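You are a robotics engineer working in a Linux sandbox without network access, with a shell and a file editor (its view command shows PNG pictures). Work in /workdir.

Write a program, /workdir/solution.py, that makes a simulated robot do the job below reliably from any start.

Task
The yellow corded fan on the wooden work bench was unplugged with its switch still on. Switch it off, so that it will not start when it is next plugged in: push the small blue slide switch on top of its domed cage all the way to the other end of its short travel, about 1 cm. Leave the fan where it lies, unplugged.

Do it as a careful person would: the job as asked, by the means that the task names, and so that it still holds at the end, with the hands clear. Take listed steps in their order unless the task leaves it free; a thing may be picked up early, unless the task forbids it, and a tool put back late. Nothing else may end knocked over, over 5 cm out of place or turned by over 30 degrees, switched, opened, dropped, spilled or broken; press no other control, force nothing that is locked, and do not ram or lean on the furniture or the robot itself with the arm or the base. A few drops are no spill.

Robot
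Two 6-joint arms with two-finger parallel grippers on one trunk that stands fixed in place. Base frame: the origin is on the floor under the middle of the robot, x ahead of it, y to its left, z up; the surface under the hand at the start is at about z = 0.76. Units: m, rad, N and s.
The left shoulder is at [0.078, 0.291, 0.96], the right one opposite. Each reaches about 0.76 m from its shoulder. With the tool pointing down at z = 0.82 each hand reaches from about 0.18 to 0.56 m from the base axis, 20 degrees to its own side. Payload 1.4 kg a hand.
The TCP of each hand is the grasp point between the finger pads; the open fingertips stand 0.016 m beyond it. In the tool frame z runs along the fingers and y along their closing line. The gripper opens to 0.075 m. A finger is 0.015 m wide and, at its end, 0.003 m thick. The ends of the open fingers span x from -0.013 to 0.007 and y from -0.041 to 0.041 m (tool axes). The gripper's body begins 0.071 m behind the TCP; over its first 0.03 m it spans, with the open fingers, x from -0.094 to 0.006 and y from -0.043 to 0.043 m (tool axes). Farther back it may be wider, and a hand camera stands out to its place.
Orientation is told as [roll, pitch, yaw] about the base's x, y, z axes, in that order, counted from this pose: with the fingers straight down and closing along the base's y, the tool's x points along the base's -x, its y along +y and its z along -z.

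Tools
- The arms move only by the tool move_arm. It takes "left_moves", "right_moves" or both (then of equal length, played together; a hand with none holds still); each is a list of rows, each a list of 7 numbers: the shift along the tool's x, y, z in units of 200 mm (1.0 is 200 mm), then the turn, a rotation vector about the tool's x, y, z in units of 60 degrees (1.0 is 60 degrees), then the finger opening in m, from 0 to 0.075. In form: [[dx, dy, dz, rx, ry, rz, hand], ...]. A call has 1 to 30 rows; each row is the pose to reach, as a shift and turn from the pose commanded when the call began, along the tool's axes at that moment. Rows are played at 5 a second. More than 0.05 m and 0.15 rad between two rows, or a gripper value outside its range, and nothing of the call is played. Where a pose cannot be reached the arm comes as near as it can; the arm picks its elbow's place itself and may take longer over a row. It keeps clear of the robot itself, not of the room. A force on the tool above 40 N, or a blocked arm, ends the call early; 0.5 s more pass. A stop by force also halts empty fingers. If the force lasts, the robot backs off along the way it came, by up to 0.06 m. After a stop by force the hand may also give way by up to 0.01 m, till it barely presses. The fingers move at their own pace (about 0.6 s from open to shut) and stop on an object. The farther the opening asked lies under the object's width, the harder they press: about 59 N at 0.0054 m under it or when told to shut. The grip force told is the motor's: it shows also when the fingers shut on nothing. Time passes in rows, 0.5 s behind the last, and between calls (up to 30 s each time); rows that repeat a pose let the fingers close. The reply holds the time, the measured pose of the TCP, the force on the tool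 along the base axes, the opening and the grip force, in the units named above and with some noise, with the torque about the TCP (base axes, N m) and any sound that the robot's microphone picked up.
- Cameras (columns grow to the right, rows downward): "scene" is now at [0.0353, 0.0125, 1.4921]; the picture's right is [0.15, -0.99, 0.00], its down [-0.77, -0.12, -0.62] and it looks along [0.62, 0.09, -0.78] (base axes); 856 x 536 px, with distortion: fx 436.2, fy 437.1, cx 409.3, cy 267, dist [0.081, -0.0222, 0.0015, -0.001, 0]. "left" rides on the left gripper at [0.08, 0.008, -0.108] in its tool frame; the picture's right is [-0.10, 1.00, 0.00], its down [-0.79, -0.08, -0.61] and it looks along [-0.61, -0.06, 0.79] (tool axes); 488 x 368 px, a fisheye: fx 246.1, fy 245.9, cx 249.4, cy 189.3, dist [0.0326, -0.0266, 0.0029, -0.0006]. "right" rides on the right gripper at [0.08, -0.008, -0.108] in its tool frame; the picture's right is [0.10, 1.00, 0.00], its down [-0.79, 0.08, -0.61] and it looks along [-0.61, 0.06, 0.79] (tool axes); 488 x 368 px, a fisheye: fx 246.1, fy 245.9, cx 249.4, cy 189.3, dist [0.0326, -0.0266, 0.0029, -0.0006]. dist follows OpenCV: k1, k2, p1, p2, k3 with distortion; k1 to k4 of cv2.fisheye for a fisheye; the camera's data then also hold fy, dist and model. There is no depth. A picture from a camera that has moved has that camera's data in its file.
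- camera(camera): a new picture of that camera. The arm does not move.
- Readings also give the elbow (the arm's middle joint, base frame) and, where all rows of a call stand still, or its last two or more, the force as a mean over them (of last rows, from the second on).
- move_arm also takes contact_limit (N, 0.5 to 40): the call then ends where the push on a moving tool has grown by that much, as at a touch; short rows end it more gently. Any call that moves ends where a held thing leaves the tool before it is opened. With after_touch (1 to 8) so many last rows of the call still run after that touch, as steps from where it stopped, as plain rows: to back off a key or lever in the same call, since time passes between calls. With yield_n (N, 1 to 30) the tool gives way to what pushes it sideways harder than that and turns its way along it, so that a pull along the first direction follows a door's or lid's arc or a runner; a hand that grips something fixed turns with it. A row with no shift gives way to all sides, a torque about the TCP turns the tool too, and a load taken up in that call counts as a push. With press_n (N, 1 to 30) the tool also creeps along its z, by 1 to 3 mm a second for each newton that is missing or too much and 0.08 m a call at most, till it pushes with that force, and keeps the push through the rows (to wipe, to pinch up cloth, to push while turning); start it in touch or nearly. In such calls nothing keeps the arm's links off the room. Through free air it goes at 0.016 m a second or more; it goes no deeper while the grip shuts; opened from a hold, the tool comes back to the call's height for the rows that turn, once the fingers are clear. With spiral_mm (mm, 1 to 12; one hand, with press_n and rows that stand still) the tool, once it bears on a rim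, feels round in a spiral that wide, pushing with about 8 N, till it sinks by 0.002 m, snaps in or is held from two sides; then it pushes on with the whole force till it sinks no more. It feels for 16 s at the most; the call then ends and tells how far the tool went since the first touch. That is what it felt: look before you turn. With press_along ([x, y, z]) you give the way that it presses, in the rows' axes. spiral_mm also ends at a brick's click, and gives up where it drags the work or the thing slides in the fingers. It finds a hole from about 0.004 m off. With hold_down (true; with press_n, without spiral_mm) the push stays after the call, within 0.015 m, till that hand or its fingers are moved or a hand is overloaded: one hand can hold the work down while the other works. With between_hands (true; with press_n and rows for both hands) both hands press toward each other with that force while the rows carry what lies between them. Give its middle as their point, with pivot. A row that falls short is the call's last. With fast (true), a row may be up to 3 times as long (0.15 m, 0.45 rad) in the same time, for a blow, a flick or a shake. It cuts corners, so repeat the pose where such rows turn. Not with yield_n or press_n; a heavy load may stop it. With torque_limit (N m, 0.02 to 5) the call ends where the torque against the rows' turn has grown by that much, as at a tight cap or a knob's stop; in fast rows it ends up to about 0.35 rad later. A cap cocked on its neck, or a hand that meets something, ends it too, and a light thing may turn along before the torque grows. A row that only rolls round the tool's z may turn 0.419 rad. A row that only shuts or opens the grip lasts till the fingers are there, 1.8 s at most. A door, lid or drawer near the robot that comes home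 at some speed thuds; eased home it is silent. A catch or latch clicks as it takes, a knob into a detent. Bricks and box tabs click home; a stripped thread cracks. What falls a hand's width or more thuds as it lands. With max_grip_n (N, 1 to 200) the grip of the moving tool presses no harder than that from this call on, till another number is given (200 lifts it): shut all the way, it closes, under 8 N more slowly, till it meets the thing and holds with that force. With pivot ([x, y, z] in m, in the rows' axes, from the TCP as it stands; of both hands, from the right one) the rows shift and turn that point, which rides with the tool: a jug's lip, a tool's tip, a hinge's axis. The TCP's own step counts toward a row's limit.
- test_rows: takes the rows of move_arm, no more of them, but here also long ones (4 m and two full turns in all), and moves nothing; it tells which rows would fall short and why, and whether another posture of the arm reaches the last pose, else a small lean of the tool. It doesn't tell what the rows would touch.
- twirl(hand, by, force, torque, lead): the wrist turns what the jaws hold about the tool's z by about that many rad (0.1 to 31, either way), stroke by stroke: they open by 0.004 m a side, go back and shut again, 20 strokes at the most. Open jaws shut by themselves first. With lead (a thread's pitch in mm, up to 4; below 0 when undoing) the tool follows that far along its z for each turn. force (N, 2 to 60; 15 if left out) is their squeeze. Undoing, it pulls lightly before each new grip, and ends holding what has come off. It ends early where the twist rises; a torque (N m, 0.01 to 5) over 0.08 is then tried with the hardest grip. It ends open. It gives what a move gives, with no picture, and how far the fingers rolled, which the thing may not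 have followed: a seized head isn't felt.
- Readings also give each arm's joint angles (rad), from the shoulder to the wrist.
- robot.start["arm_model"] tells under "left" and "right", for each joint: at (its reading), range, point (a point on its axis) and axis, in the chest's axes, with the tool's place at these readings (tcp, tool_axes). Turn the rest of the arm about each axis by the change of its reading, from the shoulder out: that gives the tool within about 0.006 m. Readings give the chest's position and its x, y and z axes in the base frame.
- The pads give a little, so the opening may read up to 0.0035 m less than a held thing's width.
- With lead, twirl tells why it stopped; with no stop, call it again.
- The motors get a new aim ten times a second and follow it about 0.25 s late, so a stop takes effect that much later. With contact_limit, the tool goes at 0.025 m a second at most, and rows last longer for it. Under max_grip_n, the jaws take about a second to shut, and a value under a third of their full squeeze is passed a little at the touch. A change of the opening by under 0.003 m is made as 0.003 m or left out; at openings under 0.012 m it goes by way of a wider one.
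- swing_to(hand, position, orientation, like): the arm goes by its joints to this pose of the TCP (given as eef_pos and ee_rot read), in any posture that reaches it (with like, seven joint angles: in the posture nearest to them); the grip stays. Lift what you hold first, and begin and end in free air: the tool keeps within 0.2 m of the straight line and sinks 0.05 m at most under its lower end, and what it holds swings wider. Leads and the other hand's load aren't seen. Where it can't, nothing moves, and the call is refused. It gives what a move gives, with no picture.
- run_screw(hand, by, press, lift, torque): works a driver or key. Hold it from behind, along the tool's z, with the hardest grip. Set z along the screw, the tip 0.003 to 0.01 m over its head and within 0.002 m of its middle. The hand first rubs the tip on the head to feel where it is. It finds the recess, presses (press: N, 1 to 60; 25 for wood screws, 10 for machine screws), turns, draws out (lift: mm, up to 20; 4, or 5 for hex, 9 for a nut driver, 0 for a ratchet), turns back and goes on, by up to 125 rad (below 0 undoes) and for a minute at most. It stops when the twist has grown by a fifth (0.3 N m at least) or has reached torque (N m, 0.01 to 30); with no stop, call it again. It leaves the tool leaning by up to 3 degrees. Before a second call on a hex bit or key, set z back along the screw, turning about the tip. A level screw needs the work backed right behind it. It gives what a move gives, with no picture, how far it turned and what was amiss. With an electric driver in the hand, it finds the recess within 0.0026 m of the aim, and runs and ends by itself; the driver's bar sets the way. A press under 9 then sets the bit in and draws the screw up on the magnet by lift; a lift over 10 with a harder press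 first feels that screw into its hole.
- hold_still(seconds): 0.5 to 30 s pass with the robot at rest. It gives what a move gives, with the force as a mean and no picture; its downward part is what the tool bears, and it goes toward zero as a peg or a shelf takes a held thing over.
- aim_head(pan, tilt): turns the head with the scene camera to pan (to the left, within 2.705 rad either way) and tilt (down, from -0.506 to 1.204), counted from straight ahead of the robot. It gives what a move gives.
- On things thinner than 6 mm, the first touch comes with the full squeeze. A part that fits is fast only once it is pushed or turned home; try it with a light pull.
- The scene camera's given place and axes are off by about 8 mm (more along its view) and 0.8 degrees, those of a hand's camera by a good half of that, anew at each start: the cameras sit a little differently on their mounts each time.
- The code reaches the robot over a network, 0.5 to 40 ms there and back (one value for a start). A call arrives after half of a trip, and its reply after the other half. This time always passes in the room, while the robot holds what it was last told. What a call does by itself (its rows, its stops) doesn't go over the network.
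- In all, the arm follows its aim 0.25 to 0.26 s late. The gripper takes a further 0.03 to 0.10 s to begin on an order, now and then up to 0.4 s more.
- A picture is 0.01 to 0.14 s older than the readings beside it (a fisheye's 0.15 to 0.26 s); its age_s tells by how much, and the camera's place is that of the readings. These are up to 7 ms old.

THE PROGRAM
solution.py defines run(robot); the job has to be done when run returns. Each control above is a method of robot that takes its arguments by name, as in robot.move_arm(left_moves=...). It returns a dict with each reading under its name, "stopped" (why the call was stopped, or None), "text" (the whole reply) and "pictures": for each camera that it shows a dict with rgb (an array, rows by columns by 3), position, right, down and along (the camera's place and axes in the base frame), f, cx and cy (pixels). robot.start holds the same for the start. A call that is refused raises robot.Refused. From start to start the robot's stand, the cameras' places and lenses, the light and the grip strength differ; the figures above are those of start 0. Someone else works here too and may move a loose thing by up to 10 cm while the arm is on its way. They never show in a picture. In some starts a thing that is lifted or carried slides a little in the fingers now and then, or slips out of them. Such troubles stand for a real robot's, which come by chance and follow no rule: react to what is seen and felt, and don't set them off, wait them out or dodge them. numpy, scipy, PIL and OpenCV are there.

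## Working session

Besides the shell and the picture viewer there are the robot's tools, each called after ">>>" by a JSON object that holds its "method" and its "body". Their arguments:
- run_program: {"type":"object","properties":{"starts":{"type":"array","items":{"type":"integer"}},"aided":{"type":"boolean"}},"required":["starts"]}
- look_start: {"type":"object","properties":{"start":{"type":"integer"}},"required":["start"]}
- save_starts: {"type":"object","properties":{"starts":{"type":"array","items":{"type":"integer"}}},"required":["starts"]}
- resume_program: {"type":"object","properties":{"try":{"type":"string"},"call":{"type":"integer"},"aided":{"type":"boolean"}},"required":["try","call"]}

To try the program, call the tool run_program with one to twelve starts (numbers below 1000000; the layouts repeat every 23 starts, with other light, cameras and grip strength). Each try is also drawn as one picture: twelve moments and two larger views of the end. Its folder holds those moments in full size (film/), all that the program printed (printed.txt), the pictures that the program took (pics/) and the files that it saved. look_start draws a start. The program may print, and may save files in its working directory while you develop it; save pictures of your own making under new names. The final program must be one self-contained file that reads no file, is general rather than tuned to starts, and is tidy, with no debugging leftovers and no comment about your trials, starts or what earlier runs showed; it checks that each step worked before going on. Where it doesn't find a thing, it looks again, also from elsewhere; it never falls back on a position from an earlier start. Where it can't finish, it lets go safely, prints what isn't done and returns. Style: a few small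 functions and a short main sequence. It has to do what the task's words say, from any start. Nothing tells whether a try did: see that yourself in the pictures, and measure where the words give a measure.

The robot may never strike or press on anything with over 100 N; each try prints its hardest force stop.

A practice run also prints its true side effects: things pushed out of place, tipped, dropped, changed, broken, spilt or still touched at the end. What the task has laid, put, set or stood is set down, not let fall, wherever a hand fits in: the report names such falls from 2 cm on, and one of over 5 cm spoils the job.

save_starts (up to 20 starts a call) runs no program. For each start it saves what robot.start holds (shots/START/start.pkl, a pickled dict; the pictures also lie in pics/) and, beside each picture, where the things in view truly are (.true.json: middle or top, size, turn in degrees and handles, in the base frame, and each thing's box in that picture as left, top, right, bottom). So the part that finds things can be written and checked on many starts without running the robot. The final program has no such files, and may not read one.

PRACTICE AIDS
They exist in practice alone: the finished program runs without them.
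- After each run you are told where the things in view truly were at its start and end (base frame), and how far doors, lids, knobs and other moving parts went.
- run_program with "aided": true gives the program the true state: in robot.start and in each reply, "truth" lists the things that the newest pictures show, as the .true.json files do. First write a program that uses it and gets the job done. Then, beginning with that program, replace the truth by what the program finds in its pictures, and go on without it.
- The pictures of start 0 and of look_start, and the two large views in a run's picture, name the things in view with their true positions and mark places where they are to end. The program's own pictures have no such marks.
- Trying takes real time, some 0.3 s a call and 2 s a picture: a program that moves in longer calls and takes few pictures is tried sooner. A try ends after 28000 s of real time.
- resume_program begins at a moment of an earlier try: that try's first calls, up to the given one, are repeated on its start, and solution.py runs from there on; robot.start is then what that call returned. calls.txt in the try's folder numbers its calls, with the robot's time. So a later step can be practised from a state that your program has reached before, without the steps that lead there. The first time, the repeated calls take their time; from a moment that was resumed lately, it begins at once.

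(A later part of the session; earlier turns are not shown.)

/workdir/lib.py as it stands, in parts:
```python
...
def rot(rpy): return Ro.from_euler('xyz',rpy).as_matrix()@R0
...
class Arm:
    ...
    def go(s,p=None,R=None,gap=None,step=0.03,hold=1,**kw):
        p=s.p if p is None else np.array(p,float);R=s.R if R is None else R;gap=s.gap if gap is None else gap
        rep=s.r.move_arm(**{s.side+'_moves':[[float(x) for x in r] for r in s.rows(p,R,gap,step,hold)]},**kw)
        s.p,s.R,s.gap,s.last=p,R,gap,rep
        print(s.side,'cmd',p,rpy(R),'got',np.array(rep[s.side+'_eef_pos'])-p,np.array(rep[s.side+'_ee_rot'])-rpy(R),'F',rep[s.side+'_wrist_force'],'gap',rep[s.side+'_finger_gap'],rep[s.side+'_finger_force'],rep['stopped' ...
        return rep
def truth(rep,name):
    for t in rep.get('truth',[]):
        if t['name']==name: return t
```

>>> {"method": "run_program", "body": {"starts": [0], "aided": true}}

```text
start 0: the program ran to its end; ended at 16 s after 15 calls; force stops 0; side effects: none; picture: runs/003_start0/film.png
truly, at the start (base frame, m): desk fan switch middle [0.647, 0.004, 0.905], slid to 0.012 (shut 0.0, open 0.012); tester screwdriver middle [0.588, 0.185, 0.768], turned -13.0 degrees; desk fan motor cage middle [0.64, -0.019, 0.843], turned -3.0 degrees; desk fan cord middle [0.607, -0.286, 0.784]; tool drawer middle [0.424, 0.297, 0.644], slid to 0.0 (shut 0.0, open 0.32); paint brush middle [0.595, 0.293, 0.768], turned 2.0 degrees; desk fan impeller middle [0.64, -0.009, 0.797], turned to -0.0 degrees (shut 0.0, open 360.0); desk fan plug middle [0.616, -0.29, 0.767], turned 97.0 degrees; desk fan middle [0.64, -0.009, 0.776], turned -3.0 degrees
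truly, at the end (base frame, m): desk fan switch middle [0.647, 0.004, 0.905], slid to 0.012 (shut 0.0, open 0.012); desk fan motor cage middle [0.64, -0.019, 0.843], turned -3.0 degrees; desk fan impeller middle [0.64, -0.009, 0.797], turned to -0.0 degrees (shut 0.0, open 360.0); desk fan middle [0.64, -0.009, 0.776], turned -3.0 degrees; desk fan screw 4 middle [0.561, -0.082, 0.792], turned -3.0 degrees; desk fan screw 3 middle [0.712, -0.089, 0.792], turned -3.0 degrees; desk fan cord middle [0.607, -0.286, 0.784]; desk fan plug middle [0.616, -0.29, 0.767], turned 97.0 degrees; tester screwdriver middle [0.588, 0.185, 0.768], turned -13.0 degrees; screw dish middle [0.77, 0.194, 0.772], turned -93.0 degrees; paint brush middle [0.595, 0.293, 0.768], turned 2.0 degrees; spray bottle middle [0.819, 0.362, 0.895], turned -73.0 degrees; spray bottle trigger middle [0.808, 0.397, 0.985], turned to -0.0 degrees (shut 0.0, open 20.0)
truly, parts that move: desk fan switch slides from 0 (shut) to 12 (open) mm: 12 at the start, 12 to 12 on the way, 12 at the end; tool drawer slides from 0 (shut) to 320 (open) mm: 0 at the start, 0 to 0 on the way, 0 at the end; desk fan impeller turns from 0 (shut) to 360 (open) degrees: -0 at the start, -0 to -0 on the way, -0 at the end; spray bottle trigger turns from 0 (shut) to 20 (open) degrees: -0 at the start, -0 to -0 on the way, -0 at the end
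ilt: [0.152, 0.897]
left cmd [0.33 0.33 1.05] [ 0.  -0.5 -0.3] got [-0.0008  0.001  -0.0008] [0.001 0.011 0.005] F [2.0, -1.7, 0.6] gap 0.075 0.0 None []
t: 5.4
left_eef_pos: [0.3292, 0.331, 1.0492]
left_ee_rot: [0.001, -0.489, -0.295]
left_wrist_force: [0.5, 0.3, 0.5]
left_ft_torque: [0.01, 0.03, 0.04]
left_finger_gap: 0.075
left_finger_force: 0.0
left_joint angles: [-0.178, -0.227, 0.0, 1.773, 1.155, 1.356, -0.426]
left_elbow: [0.021, 0.2932, 1.217]
right_eef_pos: [0.3321, -0.3288, 1.049]
right_ee_rot: [0.0, -0.494, 0.297]
right_wrist_force: [2.9, 0.3, 3.0]
right_ft_torque: [-0.02, 0.04, -0.07]
right_finger_gap: 0.075
right_finger_force: 0.0
right_joint angles: [-0.169, -0.222, 0.0, 1.77, 1.145, 1.356, -0.417]
right_elbow: [0.0219, -0.2941, 1.218]
chest position: [-0.0002, 0.0001, 0.9602]
chest axes: [[1.0, 0.0, 0.0], [0.0, 1.0, 0.0], [0.0, 0.0, 1.0]]
head pan, tilt: [0.0, 0.799] []
taken ['scene']
left cmd [0.567 0.004 0.985] [ 0.  -0.8  0. ] got [0.0007 0.0005 0.0076] [-0.009 -0.006  0.002] F [-6.7, 6.3, -3.5] gap 0.075 0.2 None []
left cmd [0.637 0.004 0.965] [ 0.   -1.05  0.  ] got [-0.001  -0.003   0.0117] [-0.037 -0.01   0.026] F [0.2, 0.3, 1.6] gap 0.0302 0.1 None []
right cmd [ 0.547 -0.116  0.965] [ 0.  -0.9  0.8] got [-0.0027 -0.0017 -0.0008] [ 0.007  0.006 -0.016] F [-3.8, -1.5, 0.4] gap 0.075 0.0 None []
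left cmd [0.647 0.004 0.94 ] [ 0. -1.  0.] got [-0.0007 -0.0013  0.0055] [ 0.002 -0.005 -0.005] F [-4.4, 3.3, -1.8] gap 0.0302 0.1 None []
left cmd [0.647 0.004 0.94 ] [ 0. -1.  0.] got [ 0.0004 -0.0011  0.008 ] [ 0.    -0.007 -0.002] F [-6.9, 4.5, -1.8] gap 0.0 42.7 None []
t: 15.8
left_eef_pos: [0.6474, 0.0029, 0.948]
left_ee_rot: [0.0, -1.007, -0.002]
left_wrist_force: [-6.9, 4.5, -1.8]
left_mean force: [-8.1, 4.84, -1.33]
left_ft_torque: [-0.02, -0.05, 0.02]
left_finger_gap: 0.0
left_finger_force: 42.7
left_joint angles: [0.562, 1.025, 0.0, 0.703, 0.483, 2.037, 0.323]
left_elbow: [0.268, 0.1689, 1.0971]
right_eef_pos: [0.5442, -0.1176, 0.9644]
right_ee_rot: [0.007, -0.894, 0.784]
right_wrist_force: [-4.2, -1.4, 0.0]
right_mean force: [-4.1, -1.15, -0.27]
right_ft_torque: [0.01, 0.02, -0.04]
right_finger_gap: 0.075
right_finger_force: 0.1
right_joint angles: [0.258, 0.41, 0.0, 1.595, 0.316, 1.162, -0.349]
right_elbow: [0.1811, -0.2679, 1.2021]
left joints allow a turn about the tool's z of: [0.698, -1.745]
chest position: [-0.0002, 0.0001, 0.9602]
chest axes: [[1.0, 0.0, 0.0], [0.0, 1.0, 0.0], [0.0, 0.0, 1.0]]
head pan, tilt: [0.0, 0.799]
```

```bash
cd /workdir/runs/003_start0; ls -R . | head -60; cat calls.txt; head -40 printed.txt | cut -c1-400
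```

```text
.:
calls.txt
film
film.png
pics
printed.txt
solution.py

./film:
00_0s.png
01_5s.png
02_5s.png
03_5s.png
04_5s.png
05_13s.png
06_13s.png
07_14s.png
08_14s.png
09_16s.png
10_16s.png
11_16s.png

./pics:
000_left.json
000_left.png
000_right.json
000_right.png
000_scene.json
000_scene.png
005_scene.json
005_scene.png
011_left.json
011_left.png
012_right.json
012_right.png
013_scene.json
013_scene.png
015_left.json
015_left.png
016_right.json
016_right.png
017_scene.json
017_scene.png
1 2.1 s move_arm
2 4.2 s move_arm
3 5.4 s aim_head
4 5.4 s camera
5 8.9 s move_arm
6 10.2 s move_arm
7 13.1 s move_arm
8 14.0 s move_arm
9 14.0 s camera
10 14.1 s camera
11 14.1 s camera
12 15.8 s move_arm
13 15.8 s camera
14 15.8 s camera
15 15.8 s camera
<class 'list'> [{'name': 'desk fan switch', 'centre': [0.647, 0.004, 0.905], 'moves': 'slides', 'axis': [1.0, -0.05, 0.0], 'now': 0.012, 'shut_open': [0.0, 0.012]}, {'name': 'tester screwdriver', 'centre': [0.588, 0.185, 0.768], 'size': [0.172, 0.014, 0.019], 'yaw': -13.0, 'tilt': 30, 'foot_top_z': [0.757, 0.779]}
right cmd [ 0.33 -0.33  1.05] [-0.  -0.5  0.3] got [ 0.0023  0.0013 -0.0014] [-0.003  0.015  0.   ] F [1.7, 0.4, 1.4] gap 0.075 0.1 None []
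t: 2.1
left_eef_pos: [0.2934, 0.156, 1.0159]
left_ee_rot: [-0.009, 0.002, -0.003]
left_wrist_force: [-1.0, 0.0, -1.8]
left_ft_torque: [0.0, 0.0, 0.0]
left_finger_gap: 0.075
left_finger_force: 0.0
left_joint angles: [0.475, 0.161, 0.0, 1.51, 1.47, 1.562, 0.471]
left_elbow: [0.115, 0.272, 1.2209]
right_eef_pos: [0.3323, -0.3287, 1.0486]
right_ee_rot: [-0.003, -0.485, 0.3]
right_wrist_force: [1.7, 0.4, 1.4]
right_ft_torque: [-0.02, 0.05, -0.04]
right_finger_gap: 0.075
right_finger_force: 0.1
right_joint angles: [-0.166, -0.216, 0.0, 1.765, 1.15, 1.363, -0.417]
right_elbow: [0.0241, -0.2939, 1.218]
right joints allow a turn about the tool's z of: [2.618, -1.571]
chest position: [-0.0002, 0.0001, 0.9602]
chest axes: [[1.0, 0.0, 0.0], [0.0, 1.0, 0.0], [0.0, 0.0, 1.0]]
head pan, tilt: [0.152, 0.897]
left cmd [0.33 0.33 1.05] [ 0.  -0.5 -0.3] got [-0.0008  0.001  -0.0008] [0.001 0.011 0.005] F [2.0, -1.7, 0.6] gap 0.075 0.0 None []
t: 5.4
left_eef_pos: [0.3292, 0.331, 1.0492]
left_ee_rot: [0.001, -0.489, -0.295]
left_wrist_force: [0.5, 0.3, 0.5]
left_ft_torque: [0.01, 0.03, 0.04]
left_finger_gap: 0.075
left_finger_force: 0.0
left_joint angles: [-0.178, -0.227, 0.0, 1.773, 1.155, 1.356, -0.426]
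left_elbow: [0.021, 0.2932, 1.217]
right_eef_pos: [0.3321, -0.3288, 1.049]
right_ee_rot: [0.0, -0.494, 0.297]
right_wrist_force: [2.9, 0.3, 3.0]
right_ft_torque: [-0.02, 0.04, -0.07]
right_finger_gap: 0.075
right_finger_force: 0.0
right_joint angles: [-0.169, -0.222, 0.0, 1.77, 1.145, 1.356, -0.417]
```

View /workdir/runs/003_start0/film.png

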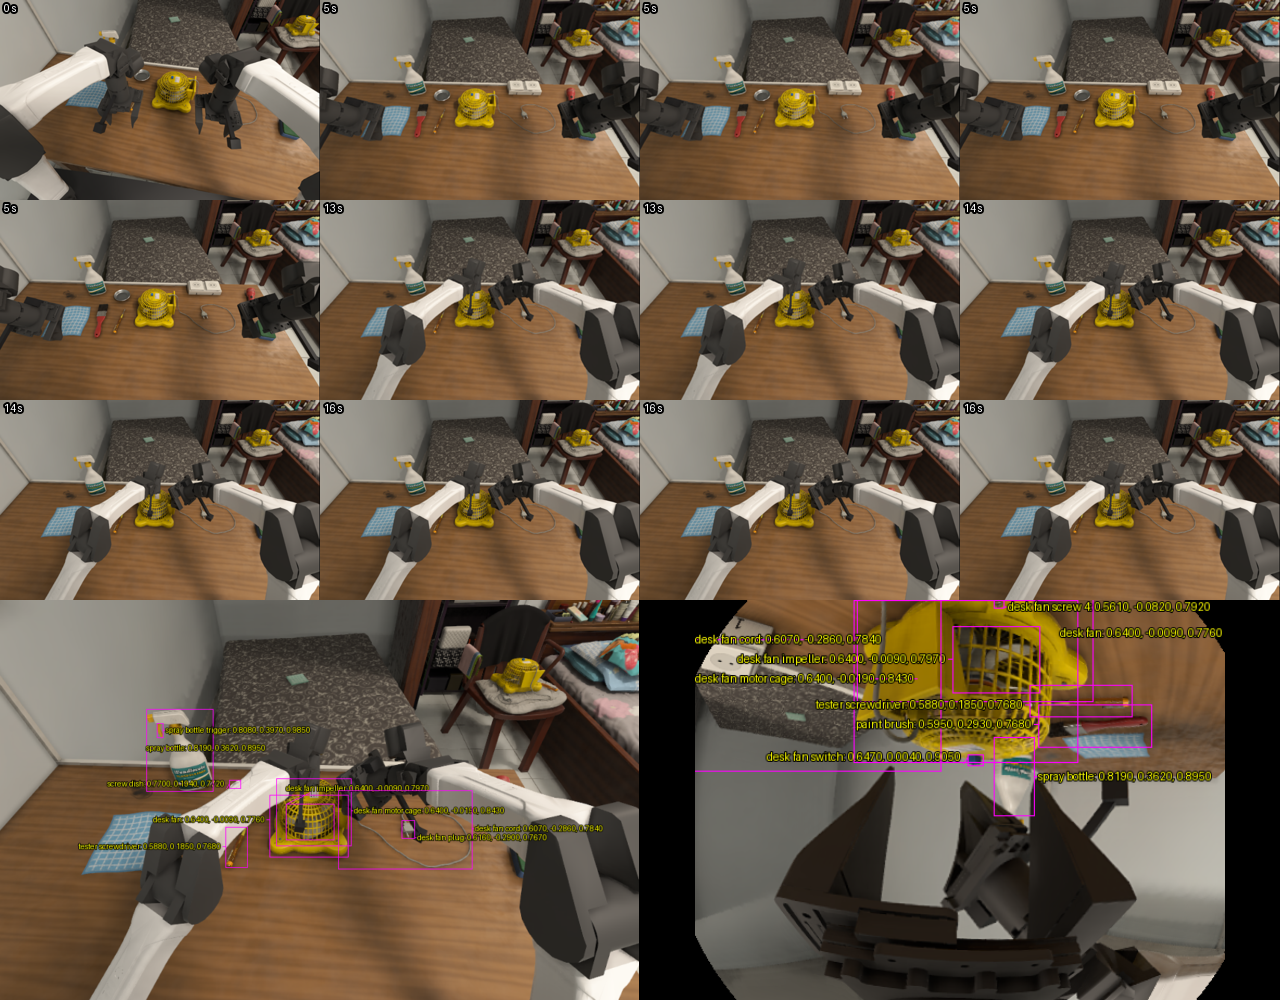

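```bash
cd /workdir; cat > mont.py <<'E'
import sys,cv2,numpy as np
# mont.py out scale cols files...   (hand pictures turned upright)
out,sc,cols=sys.argv[1],float(sys.argv[2]),int(sys.argv[3]);ims=[]
for f in sys.argv[4:]:
    im=cv2.imread(f)
    if 'scene' not in f: im=im[::-1,::-1]
    im=cv2.resize(im,None,fx=sc,fy=sc,interpolation=cv2.INTER_CUBIC);cv2.putText(im,f.split('/')[-1][:-4],(5,20),0,.6,(255,0,255),2);ims.append(im)
H=max(i.shape[0] for i in ims);W=max(i.shape[1] for i in ims)
ims=[cv2.copyMakeBorder(i,0,H-i.shape[0],0,W-i.shape[1],0) for i in ims]
while len(ims)%cols: ims.append(ims[0]*0)
cv2.imwrite(out,np.vstack([np.hstack(ims[k:k+cols]) for k in range(0,len(ims),cols)]))
E
P=runs/003_start0/pics; python3 mont.py m.png 2 2 $P/011_left.png $P/012_right.png $P/015_left.png $P/016_right.png
```

```text
(no output)
```

View /workdir/m.png

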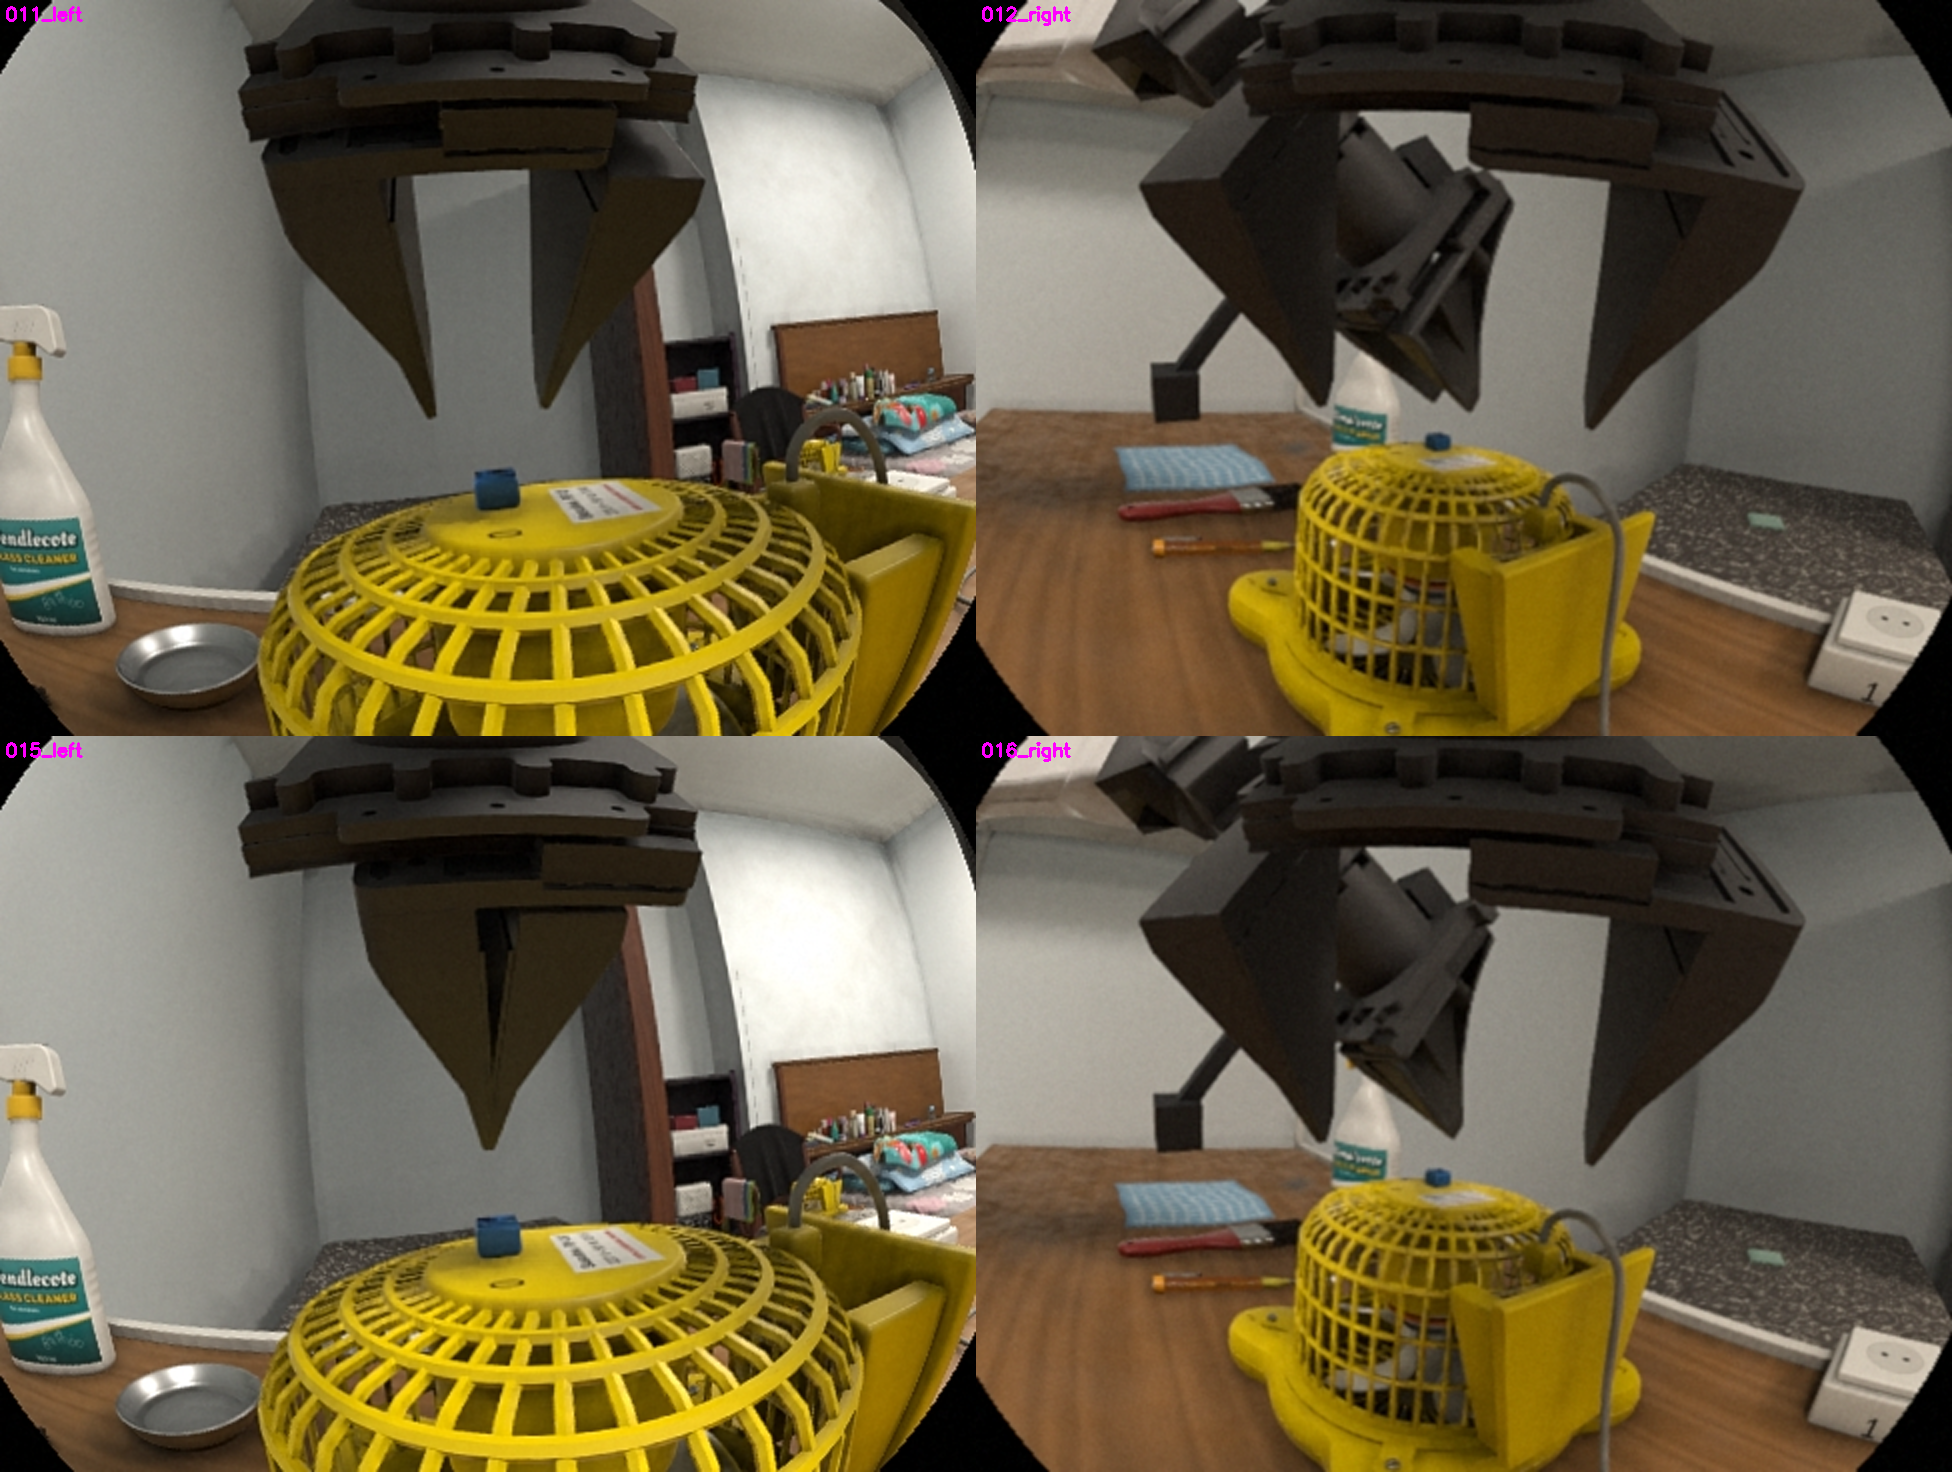

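View /workdir/runs/003_start0/pics/005_scene.png

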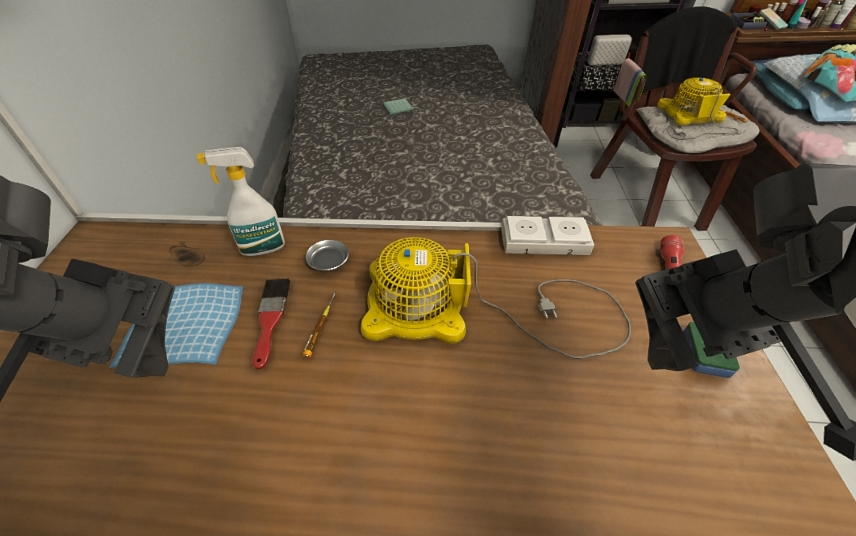

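```bash
cd /workdir; cat > body.py <<'E'
def tr(robot,c='left'):
    r=robot.camera(camera=c)
    s=truth(r,'desk fan switch');f=truth(r,'desk fan motor cage')
    print('   TRUTH',s and (s['centre'],s['now']),f and (f['centre'],f['yaw'],f['tilt']))
def run(robot):
    t=truth(robot.start,'desk fan switch')
    sw=np.array(t['centre']);ax=np.array(t['axis']);yaw=np.arctan2(ax[1],ax[0])
    L=Arm(robot,'left');Rr=Arm(robot,'right')
    r=Rr.go([0.33,-0.33,1.05],rot([0,-0.5,0.3]))
    r=L.go(sw+[-0.08,0.0,0.08],rot([0,-0.8,0]))
    r=L.go(sw+[-0.01,0.0,0.035],rot([0,-1.0,yaw]),gap=0.03)
    r=Rr.go(sw+[-0.02,-0.14,0.06],rot([0,-0.9,1.2]))
    tr(robot);tr(robot,'right')
    for dz in [0.02,0.012,0.008,0.004,0.0]:
        r=L.go(sw+[-0.007,0.0,dz],step=0.004,hold=2);print(r['left_mean force'])
        tr(robot);tr(robot,'right')
    r=L.go(gap=0,hold=4,max_grip_n=30);print(r['text'])
    tr(robot);tr(robot,'right')
    for k in range(7):
        r=L.go(L.p-0.004*ax,step=0.002,hold=2);print(r['left_mean force'],[l for l in r['text'].split('\n') if 'sound' in l or 'micro' in l or 'click' in l])
        tr(robot)
    tr(robot,'right')
    r=L.go(gap=0.03,hold=4)
    r=L.go(L.p+[0,0,0.04])
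    tr(robot)
E
cat lib.py body.py > solution.py
```

```text
(no output)
```

>>> {"method": "run_program", "body": {"starts": [0], "aided": true}}

```text
start 0: the program ran to its end; ended at 33 s after 42 calls; force stops 0; side effects: none; picture: runs/004_start0/film.png
truly, at the start (base frame, m): desk fan switch middle [0.647, 0.004, 0.905], slid to 0.012 (shut 0.0, open 0.012); tester screwdriver middle [0.588, 0.185, 0.768], turned -13.0 degrees; desk fan motor cage middle [0.64, -0.019, 0.843], turned -3.0 degrees; desk fan cord middle [0.607, -0.286, 0.784]; tool drawer middle [0.424, 0.297, 0.644], slid to 0.0 (shut 0.0, open 0.32); paint brush middle [0.595, 0.293, 0.768], turned 2.0 degrees; desk fan impeller middle [0.64, -0.009, 0.797], turned to -0.0 degrees (shut 0.0, open 360.0); desk fan plug middle [0.616, -0.29, 0.767], turned 97.0 degrees; desk fan middle [0.64, -0.009, 0.776], turned -3.0 degrees
truly, at the end (base frame, m): desk fan switch middle [0.632, 0.009, 0.905], slid to 0.012 (shut 0.0, open 0.012); desk fan motor cage middle [0.625, -0.014, 0.843], turned -3.0 degrees; desk fan impeller middle [0.626, -0.005, 0.797], turned to -0.1 degrees (shut 0.0, open 360.0); desk fan middle [0.626, -0.005, 0.776], turned -3.0 degrees; desk fan screw 1 middle [0.553, 0.074, 0.792], turned -3.0 degrees; desk fan screw 4 middle [0.546, -0.078, 0.792], turned -2.0 degrees; desk fan screw 3 middle [0.698, -0.084, 0.792], turned -3.0 degrees; desk fan cord middle [0.605, -0.286, 0.784]; tester screwdriver middle [0.588, 0.185, 0.768], turned -13.0 degrees; desk fan plug middle [0.616, -0.29, 0.767], turned 97.0 degrees; screw dish middle [0.77, 0.194, 0.772], turned -93.0 degrees; paint brush middle [0.595, 0.293, 0.768], turned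 2.0 degrees; spray bottle middle [0.819, 0.362, 0.895], turned -73.0 degrees; spray bottle trigger middle [0.808, 0.397, 0.985], turned to -0.0 degrees (shut 0.0, open 20.0); tool drawer middle [0.424, 0.297, 0.644], slid to 0.0 (shut 0.0, open 0.32)
truly, parts that move: desk fan switch slides from 0 (shut) to 12 (open) mm: 12 at the start, 11.8 to 12 on the way, 12 at the end; tool drawer slides from 0 (shut) to 320 (open) mm: 0 at the start, 0 to 0 on the way, 0 at the end; desk fan impeller turns from 0 (shut) to 360 (open) degrees: -0 at the start, -0.1 to -0 on the way, -0.1 at the end; spray bottle trigger turns from 0 (shut) to 20 (open) degrees: -0 at the start, -0 to -0 on the way, -0 at the end
llow a turn about the tool's z of: [2.269, -1.745]
chest position: [-0.0003, 0.0001, 0.9602]
chest axes: [[1.0, 0.0, 0.0001], [0.0, 1.0, 0.0], [-0.0001, 0.0, 1.0]]
head pan, tilt: [0.152, 0.897]
   TRUTH ([0.647, 0.004, 0.905], 0.012) ([0.64, -0.019, 0.843], -3.0, 0)
   TRUTH ([0.647, 0.004, 0.905], 0.012) ([0.64, -0.019, 0.843], -3.0, 0)
left cmd [0.636  0.0042 0.905 ] [ 0.   -1.   -0.05] got [ 0.0063 -0.003   0.0145] [-0.033 -0.037  0.031] F [-2.8, 0.8, 3.2] gap 0.0112 25.7 None []
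[7.44, -4.85, 3.39] []
   TRUTH ([0.647, 0.004, 0.905], 0.012) ([0.64, -0.019, 0.843], -3.0, 0)
left cmd [0.632  0.0044 0.905 ] [ 0.   -1.   -0.05] got [ 0.0096 -0.0043  0.0149] [-0.043 -0.045  0.04 ] F [6.9, -5.3, 2.8] gap 0.0112 26.0 None []
[8.54, -4.37, 2.27] []
   TRUTH ([0.647, 0.004, 0.905], 0.012) ([0.64, -0.019, 0.843], -3.0, 0)
left cmd [0.628  0.0046 0.905 ] [ 0.   -1.   -0.05] got [ 0.0129 -0.0047  0.015 ] [-0.066 -0.06   0.06 ] F [8.3, -4.3, 1.4] gap 0.0112 26.8 None []
[10.15, -5.03, 1.57] []
   TRUTH ([0.647, 0.004, 0.905], 0.0119) ([0.64, -0.019, 0.843], -3.0, 0)
left cmd [0.624  0.0048 0.905 ] [ 0.   -1.   -0.05] got [ 0.0139 -0.0039  0.0152] [-0.072 -0.063  0.066] F [8.2, -4.8, 1.4] gap 0.0112 26.4 None []
[10.73, -5.53, 0.98] []
   TRUTH ([0.644, 0.004, 0.905], 0.0118) ([0.637, -0.018, 0.843], -3.0, 0)
left cmd [0.62  0.005 0.905] [ 0.   -1.   -0.05] got [ 0.0127 -0.0024  0.0149] [-0.066 -0.061  0.064] F [7.9, -3.2, 0.9] gap 0.0112 25.7 None []
[9.3, -4.96, 1.04] []
   TRUTH ([0.639, 0.006, 0.905], 0.0118) ([0.632, -0.017, 0.843], -3.0, 0)
left cmd [0.616  0.0052 0.905 ] [ 0.   -1.   -0.05] got [ 0.0127 -0.0016  0.0146] [-0.061 -0.06   0.061] F [6.5, -3.2, 0.9] gap 0.0112 25.3 None []
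[6.11, -2.48, 1.44] []
   TRUTH ([0.635, 0.007, 0.905], 0.0119) ([0.628, -0.016, 0.843], -3.0, 0)
left cmd [0.612  0.0054 0.905 ] [ 0.   -1.   -0.05] got [ 0.0139 -0.0012  0.0148] [-0.058 -0.058  0.061] F [8.3, -2.5, 1.0] gap 0.0112 26.4 None []
[8.64, -4.33, 1.47] []
   TRUTH ([0.632, 0.008, 0.905], 0.0119) ([0.625, -0.015, 0.843], -3.0, 0)
   TRUTH ([0.632, 0.008, 0.905], 0.0119) ([0.625, -0.015, 0.843], -3.0, 0)
left cmd [0.612  0.0054 0.905 ] [ 0.   -1.   -0.05] got [ 0.0106 -0.0044  0.0148] [-0.064 -0.056  0.059] F [4.6, -2.1, 1.7] gap 0.0302 0.0 None []
left cmd [0.612  0.0054 0.945 ] [ 0.   -1.   -0.05] got [-0.0015  0.0037 -0.0147] [ 0.028  0.023 -0.02 ] F [1.9, -0.9, -3.3] gap 0.0302 0.0 None []
   TRUTH ([0.632, 0.009, 0.905], 0.012) ([0.625, -0.014, 0.843], -3.0, 0)
```

```bash
cd /workdir; head -50 runs/004_start0/printed.txt | cut -c1-250; P=runs/004_start0/pics; ls $P/*.png | xargs -n1 basename | tr '\n' ' '
```

```text
right cmd [ 0.33 -0.33  1.05] [-0.  -0.5  0.3] got [ 0.0023  0.0013 -0.0014] [-0.003  0.015  0.   ] F [1.7, 0.4, 1.4] gap 0.075 0.1 None []
left cmd [0.567 0.004 0.985] [ 0.  -0.8  0. ] got [0.0007 0.0031 0.0037] [-0.019 -0.003  0.016] F [-8.0, 5.3, -3.6] gap 0.075 0.0 None []
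left cmd [0.637 0.004 0.94 ] [ 0.   -1.   -0.05] got [-0.0008 -0.0015  0.0104] [-0.019 -0.011  0.012] F [-4.3, 1.6, 0.0] gap 0.0302 0.1 None []
right cmd [ 0.627 -0.136  0.965] [ 0.  -0.9  1.2] got [ 0.0003 -0.002   0.0028] [-0.023  0.001  0.006] F [-6.4, -1.2, 1.0] gap 0.075 0.1 None []
   TRUTH ([0.647, 0.004, 0.905], 0.012) ([0.64, -0.019, 0.843], -3.0, 0)
   TRUTH ([0.647, 0.004, 0.905], 0.012) ([0.64, -0.019, 0.843], -3.0, 0)
left cmd [0.64  0.004 0.925] [ 0.   -1.   -0.05] got [-0.0014 -0.0017  0.0107] [-0.016 -0.01   0.012] F [-0.9, -0.6, 2.3] gap 0.0302 0.1 None []
[2.0, -2.03, 1.74]
   TRUTH ([0.647, 0.004, 0.905], 0.012) ([0.64, -0.019, 0.843], -3.0, 0)
   TRUTH ([0.647, 0.004, 0.905], 0.012) ([0.64, -0.019, 0.843], -3.0, 0)
left cmd [0.64  0.004 0.917] [ 0.   -1.   -0.05] got [-0.0006 -0.0019  0.0106] [-0.016 -0.01   0.012] F [0.6, -0.1, 2.3] gap 0.0302 0.1 None []
[2.12, -1.86, 2.65]
   TRUTH ([0.647, 0.004, 0.905], 0.012) ([0.64, -0.019, 0.843], -3.0, 0)
   TRUTH ([0.647, 0.004, 0.905], 0.012) ([0.64, -0.019, 0.843], -3.0, 0)
left cmd [0.64  0.004 0.913] [ 0.   -1.   -0.05] got [-0.0006 -0.0016  0.0103] [-0.014 -0.009  0.01 ] F [-1.4, 0.9, 0.9] gap 0.0302 0.0 None []
[-2.31, 0.92, 1.58]
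   TRUTH ([0.647, 0.004, 0.905], 0.012) ([0.64, -0.019, 0.843], -3.0, 0)
   TRUTH ([0.647, 0.004, 0.905], 0.012) ([0.64, -0.019, 0.843], -3.0, 0)
left cmd [0.64  0.004 0.909] [ 0.   -1.   -0.05] got [ 0.0002 -0.0017  0.011 ] [-0.018 -0.013  0.013] F [0.9, -1.6, 1.7] gap 0.0302 0.0 None []
[2.15, -2.15, 2.0]
   TRUTH ([0.647, 0.004, 0.905], 0.012) ([0.64, -0.019, 0.843], -3.0, 0)
   TRUTH ([0.647, 0.004, 0.905], 0.012) ([0.64, -0.019, 0.843], -3.0, 0)
left cmd [0.64  0.004 0.905] [ 0.   -1.   -0.05] got [ 0.0018 -0.0022  0.0147] [-0.028 -0.023  0.022] F [-0.3, -0.4, 2.1] gap 0.0302 0.0 None []
[1.47, -1.52, 2.45]
   TRUTH ([0.647, 0.004, 0.905], 0.012) ([0.64, -0.019, 0.843], -3.0, 0)
   TRUTH ([0.647, 0.004, 0.905], 0.012) ([0.64, -0.019, 0.843], -3.0, 0)
left cmd [0.64  0.004 0.905] [ 0.   -1.   -0.05] got [ 0.0031 -0.0015  0.0148] [-0.026 -0.031  0.028] F [1.1, -1.8, 2.5] gap 0.0112 25.9 None []
t: 19.7
left_eef_pos: [0.6431, 0.0025, 0.9198]
left_ee_rot: [-0.026, -1.031, -0.022]
left_wrist_force: [1.1, -1.8, 2.5]
left_mean force: [0.6, -0.8, 2.41]
left_ft_torque: [0.06, 0.1, 0.01]
left_finger_gap: 0.0112
left_finger_force: 25.9
left_joint angles: [0.56, 0.951, 0.0, 0.972, 0.246, 2.0, 0.293]
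left_elbow: [0.2591, 0.1752, 1.1131]
right_eef_pos: [0.6272, -0.1382, 0.9683]
right_ee_rot: [-0.024, -0.901, 1.208]
right_wrist_force: [-1.8, -1.4, 0.9]
right_mean force: [-1.7, -0.64, 0.47]
right_ft_torque: [-0.03, -0.03, -0.01]
right_finger_gap: 0.075
right_finger_force: 0.1
right_joint angles: [0.127, 1.114, 0.0, 0.325, 1.143, 0.824, -0.845]
right_elbow: [0.3151, -0.2679, 1.077]
left joints allow a turn about the tool's z of: [2.269, -1.745]
chest position: [-0.0003, 0.0001, 0.9602]
chest axes: [[1.0, 0.0, 0.0001], [0.0, 1.0, 0.0], [-0.0001, 0.0, 1.0]]
head pan, tilt: [0.152, 0.897]
000_left.png 000_right.png 000_scene.png 006_left.png 007_right.png 010_left.png 011_right.png 013_left.png 014_right.png 016_left.png 017_right.png 019_left.png 020_right.png 023_left.png 024_right.png 026_left.png 027_right.png 029_left.png 032_left.png 034_left.png 036_left.png 038_left.png 041_left.png 043_left.png 044_right.png 047_left.png 
```

```bash
cd /workdir; P=runs/004_start0/pics; python3 mont.py m.png 1.3 3 $P/016_left.png $P/023_left.png $P/026_left.png $P/017_right.png $P/024_right.png $P/027_right.png $P/043_left.png $P/044_right.png $P/047_left.png
```

```text
(no output)
```

View /workdir/m.png

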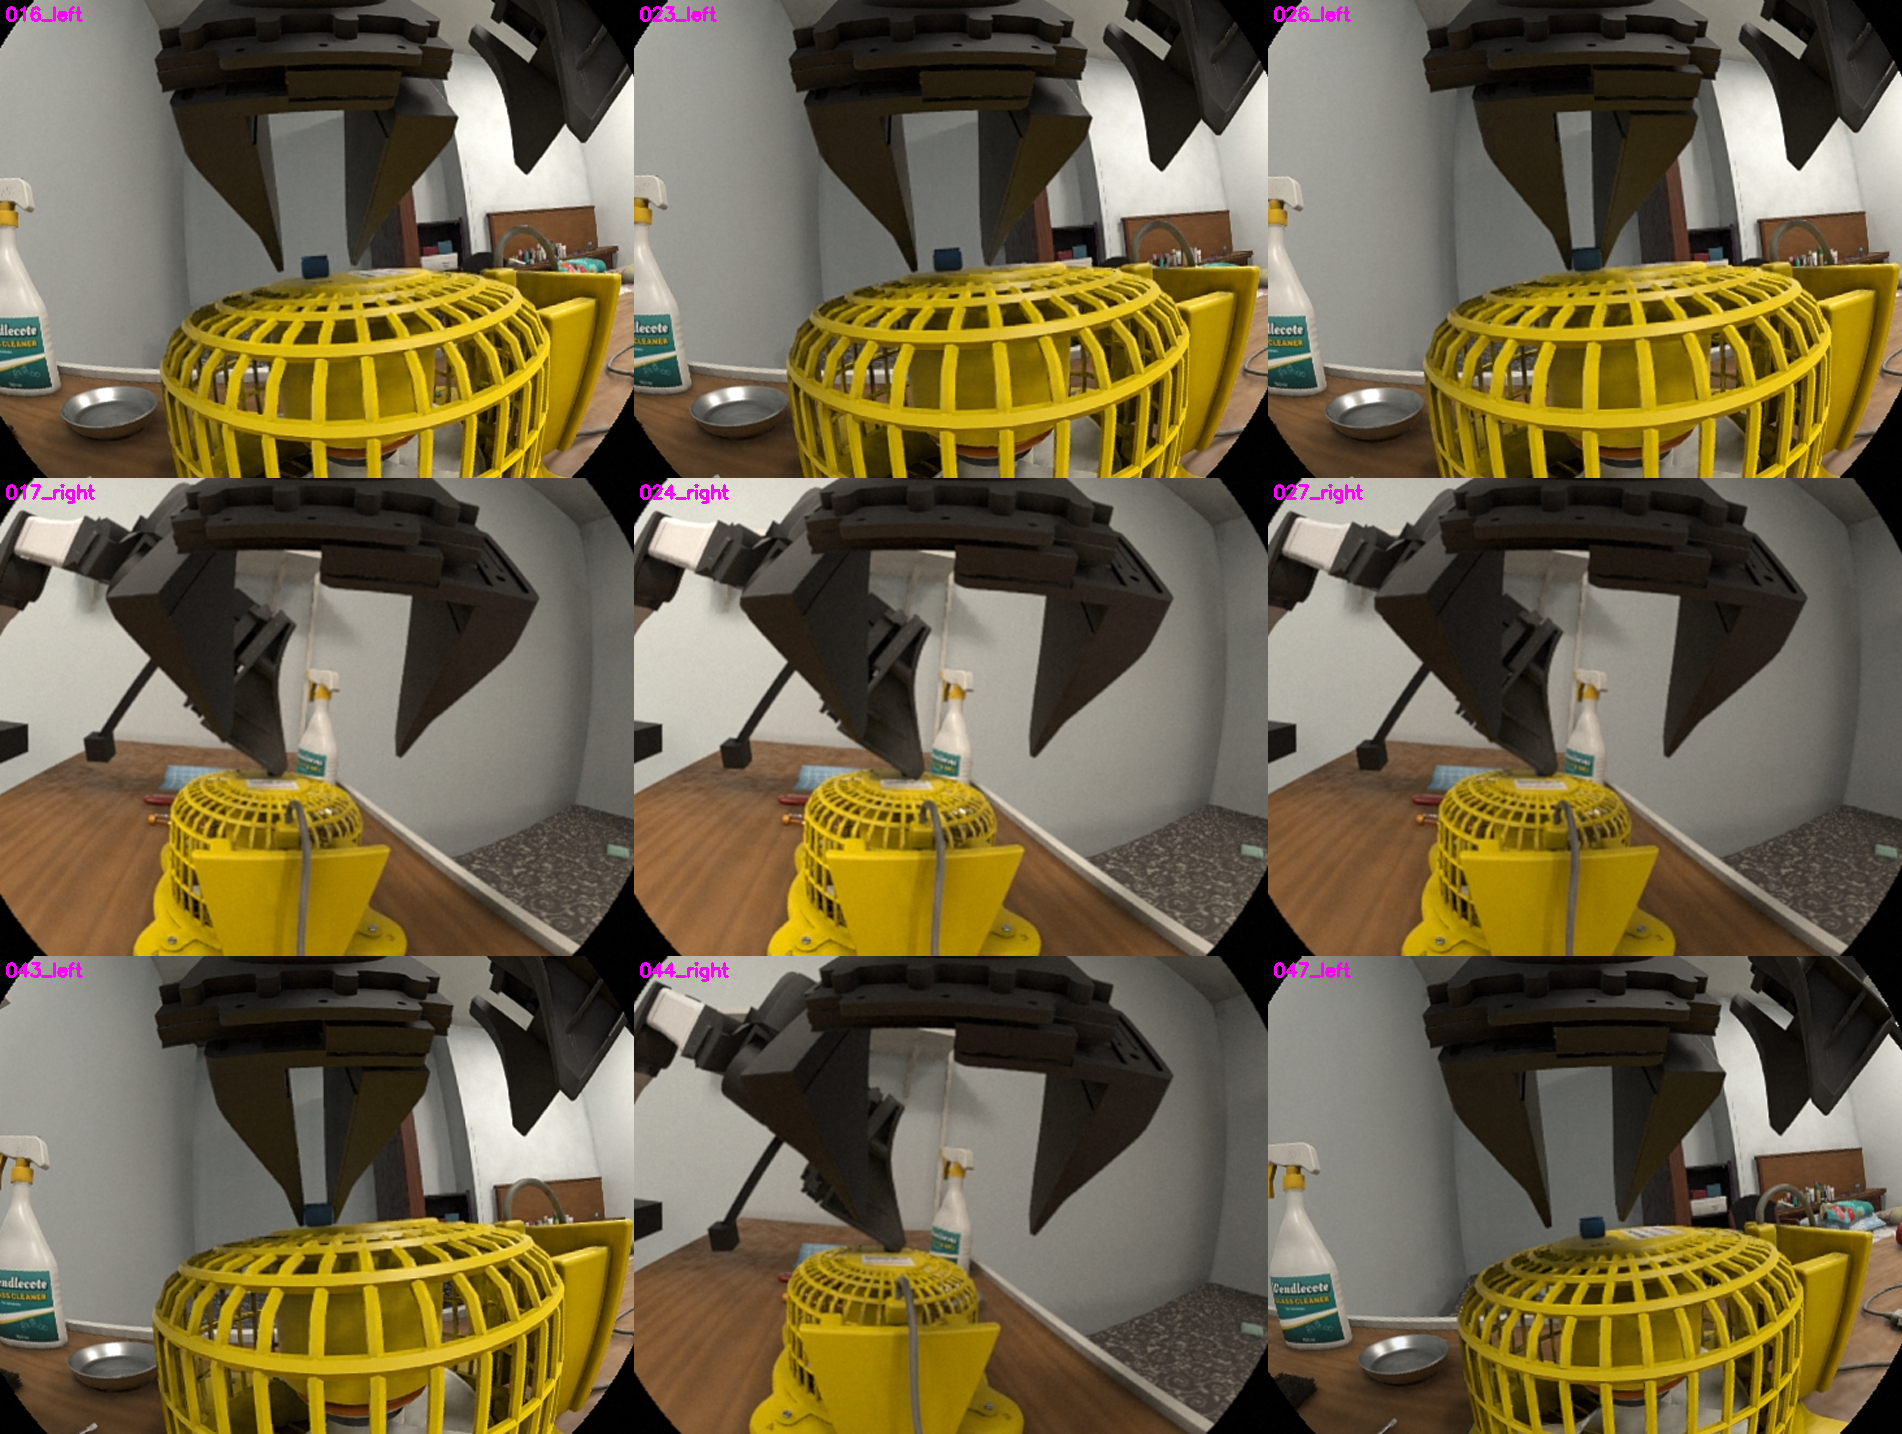

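```bash
cd /workdir; cat > body.py <<'E'
def tr(robot,c='left'):
    r=robot.camera(camera=c)
    s=truth(r,'desk fan switch');f=truth(r,'desk fan motor cage')
    print('   TRUTH',s and (s['centre'],s['now']),f and (f['centre'],f['yaw'],f['tilt']))
def extra(r):
    return [l for l in r['text'].split('\n') if not l.startswith(('left','right','t:','chest','head'))]
def run(robot):
    t=truth(robot.start,'desk fan switch')
    sw=np.array(t['centre']);ax=np.array(t['axis']);yaw=np.arctan2(ax[1],ax[0])
    L=Arm(robot,'left');Rr=Arm(robot,'right')
    r=Rr.go([0.33,-0.33,1.05],rot([0,-0.5,0.3]))
    r=L.go(sw+[-0.08,0.0,0.08],rot([0,-0.8,0]))
    r=L.go(sw+[-0.01,0.0,0.035],rot([0,-1.0,yaw]),gap=0.03)
    r=L.go(sw+[-0.007,0.0,0.008],step=0.004,hold=2);print(r['left_mean force'])
    r=L.go(gap=0,hold=4,max_grip_n=50)
    tr(robot)
    for k in range(9):
        r=L.go(L.p-0.003*ax,step=0.002,hold=2);print(r['left_mean force'],r['left_ft_torque'],r['left_joint angles'],extra(r))
        tr(robot)
    r=L.go(gap=0.03,hold=4)
    r=L.go(L.p+[0,0,0.05])
    tr(robot)
E
cat lib.py body.py > solution.py
```

```text
(no output)
```

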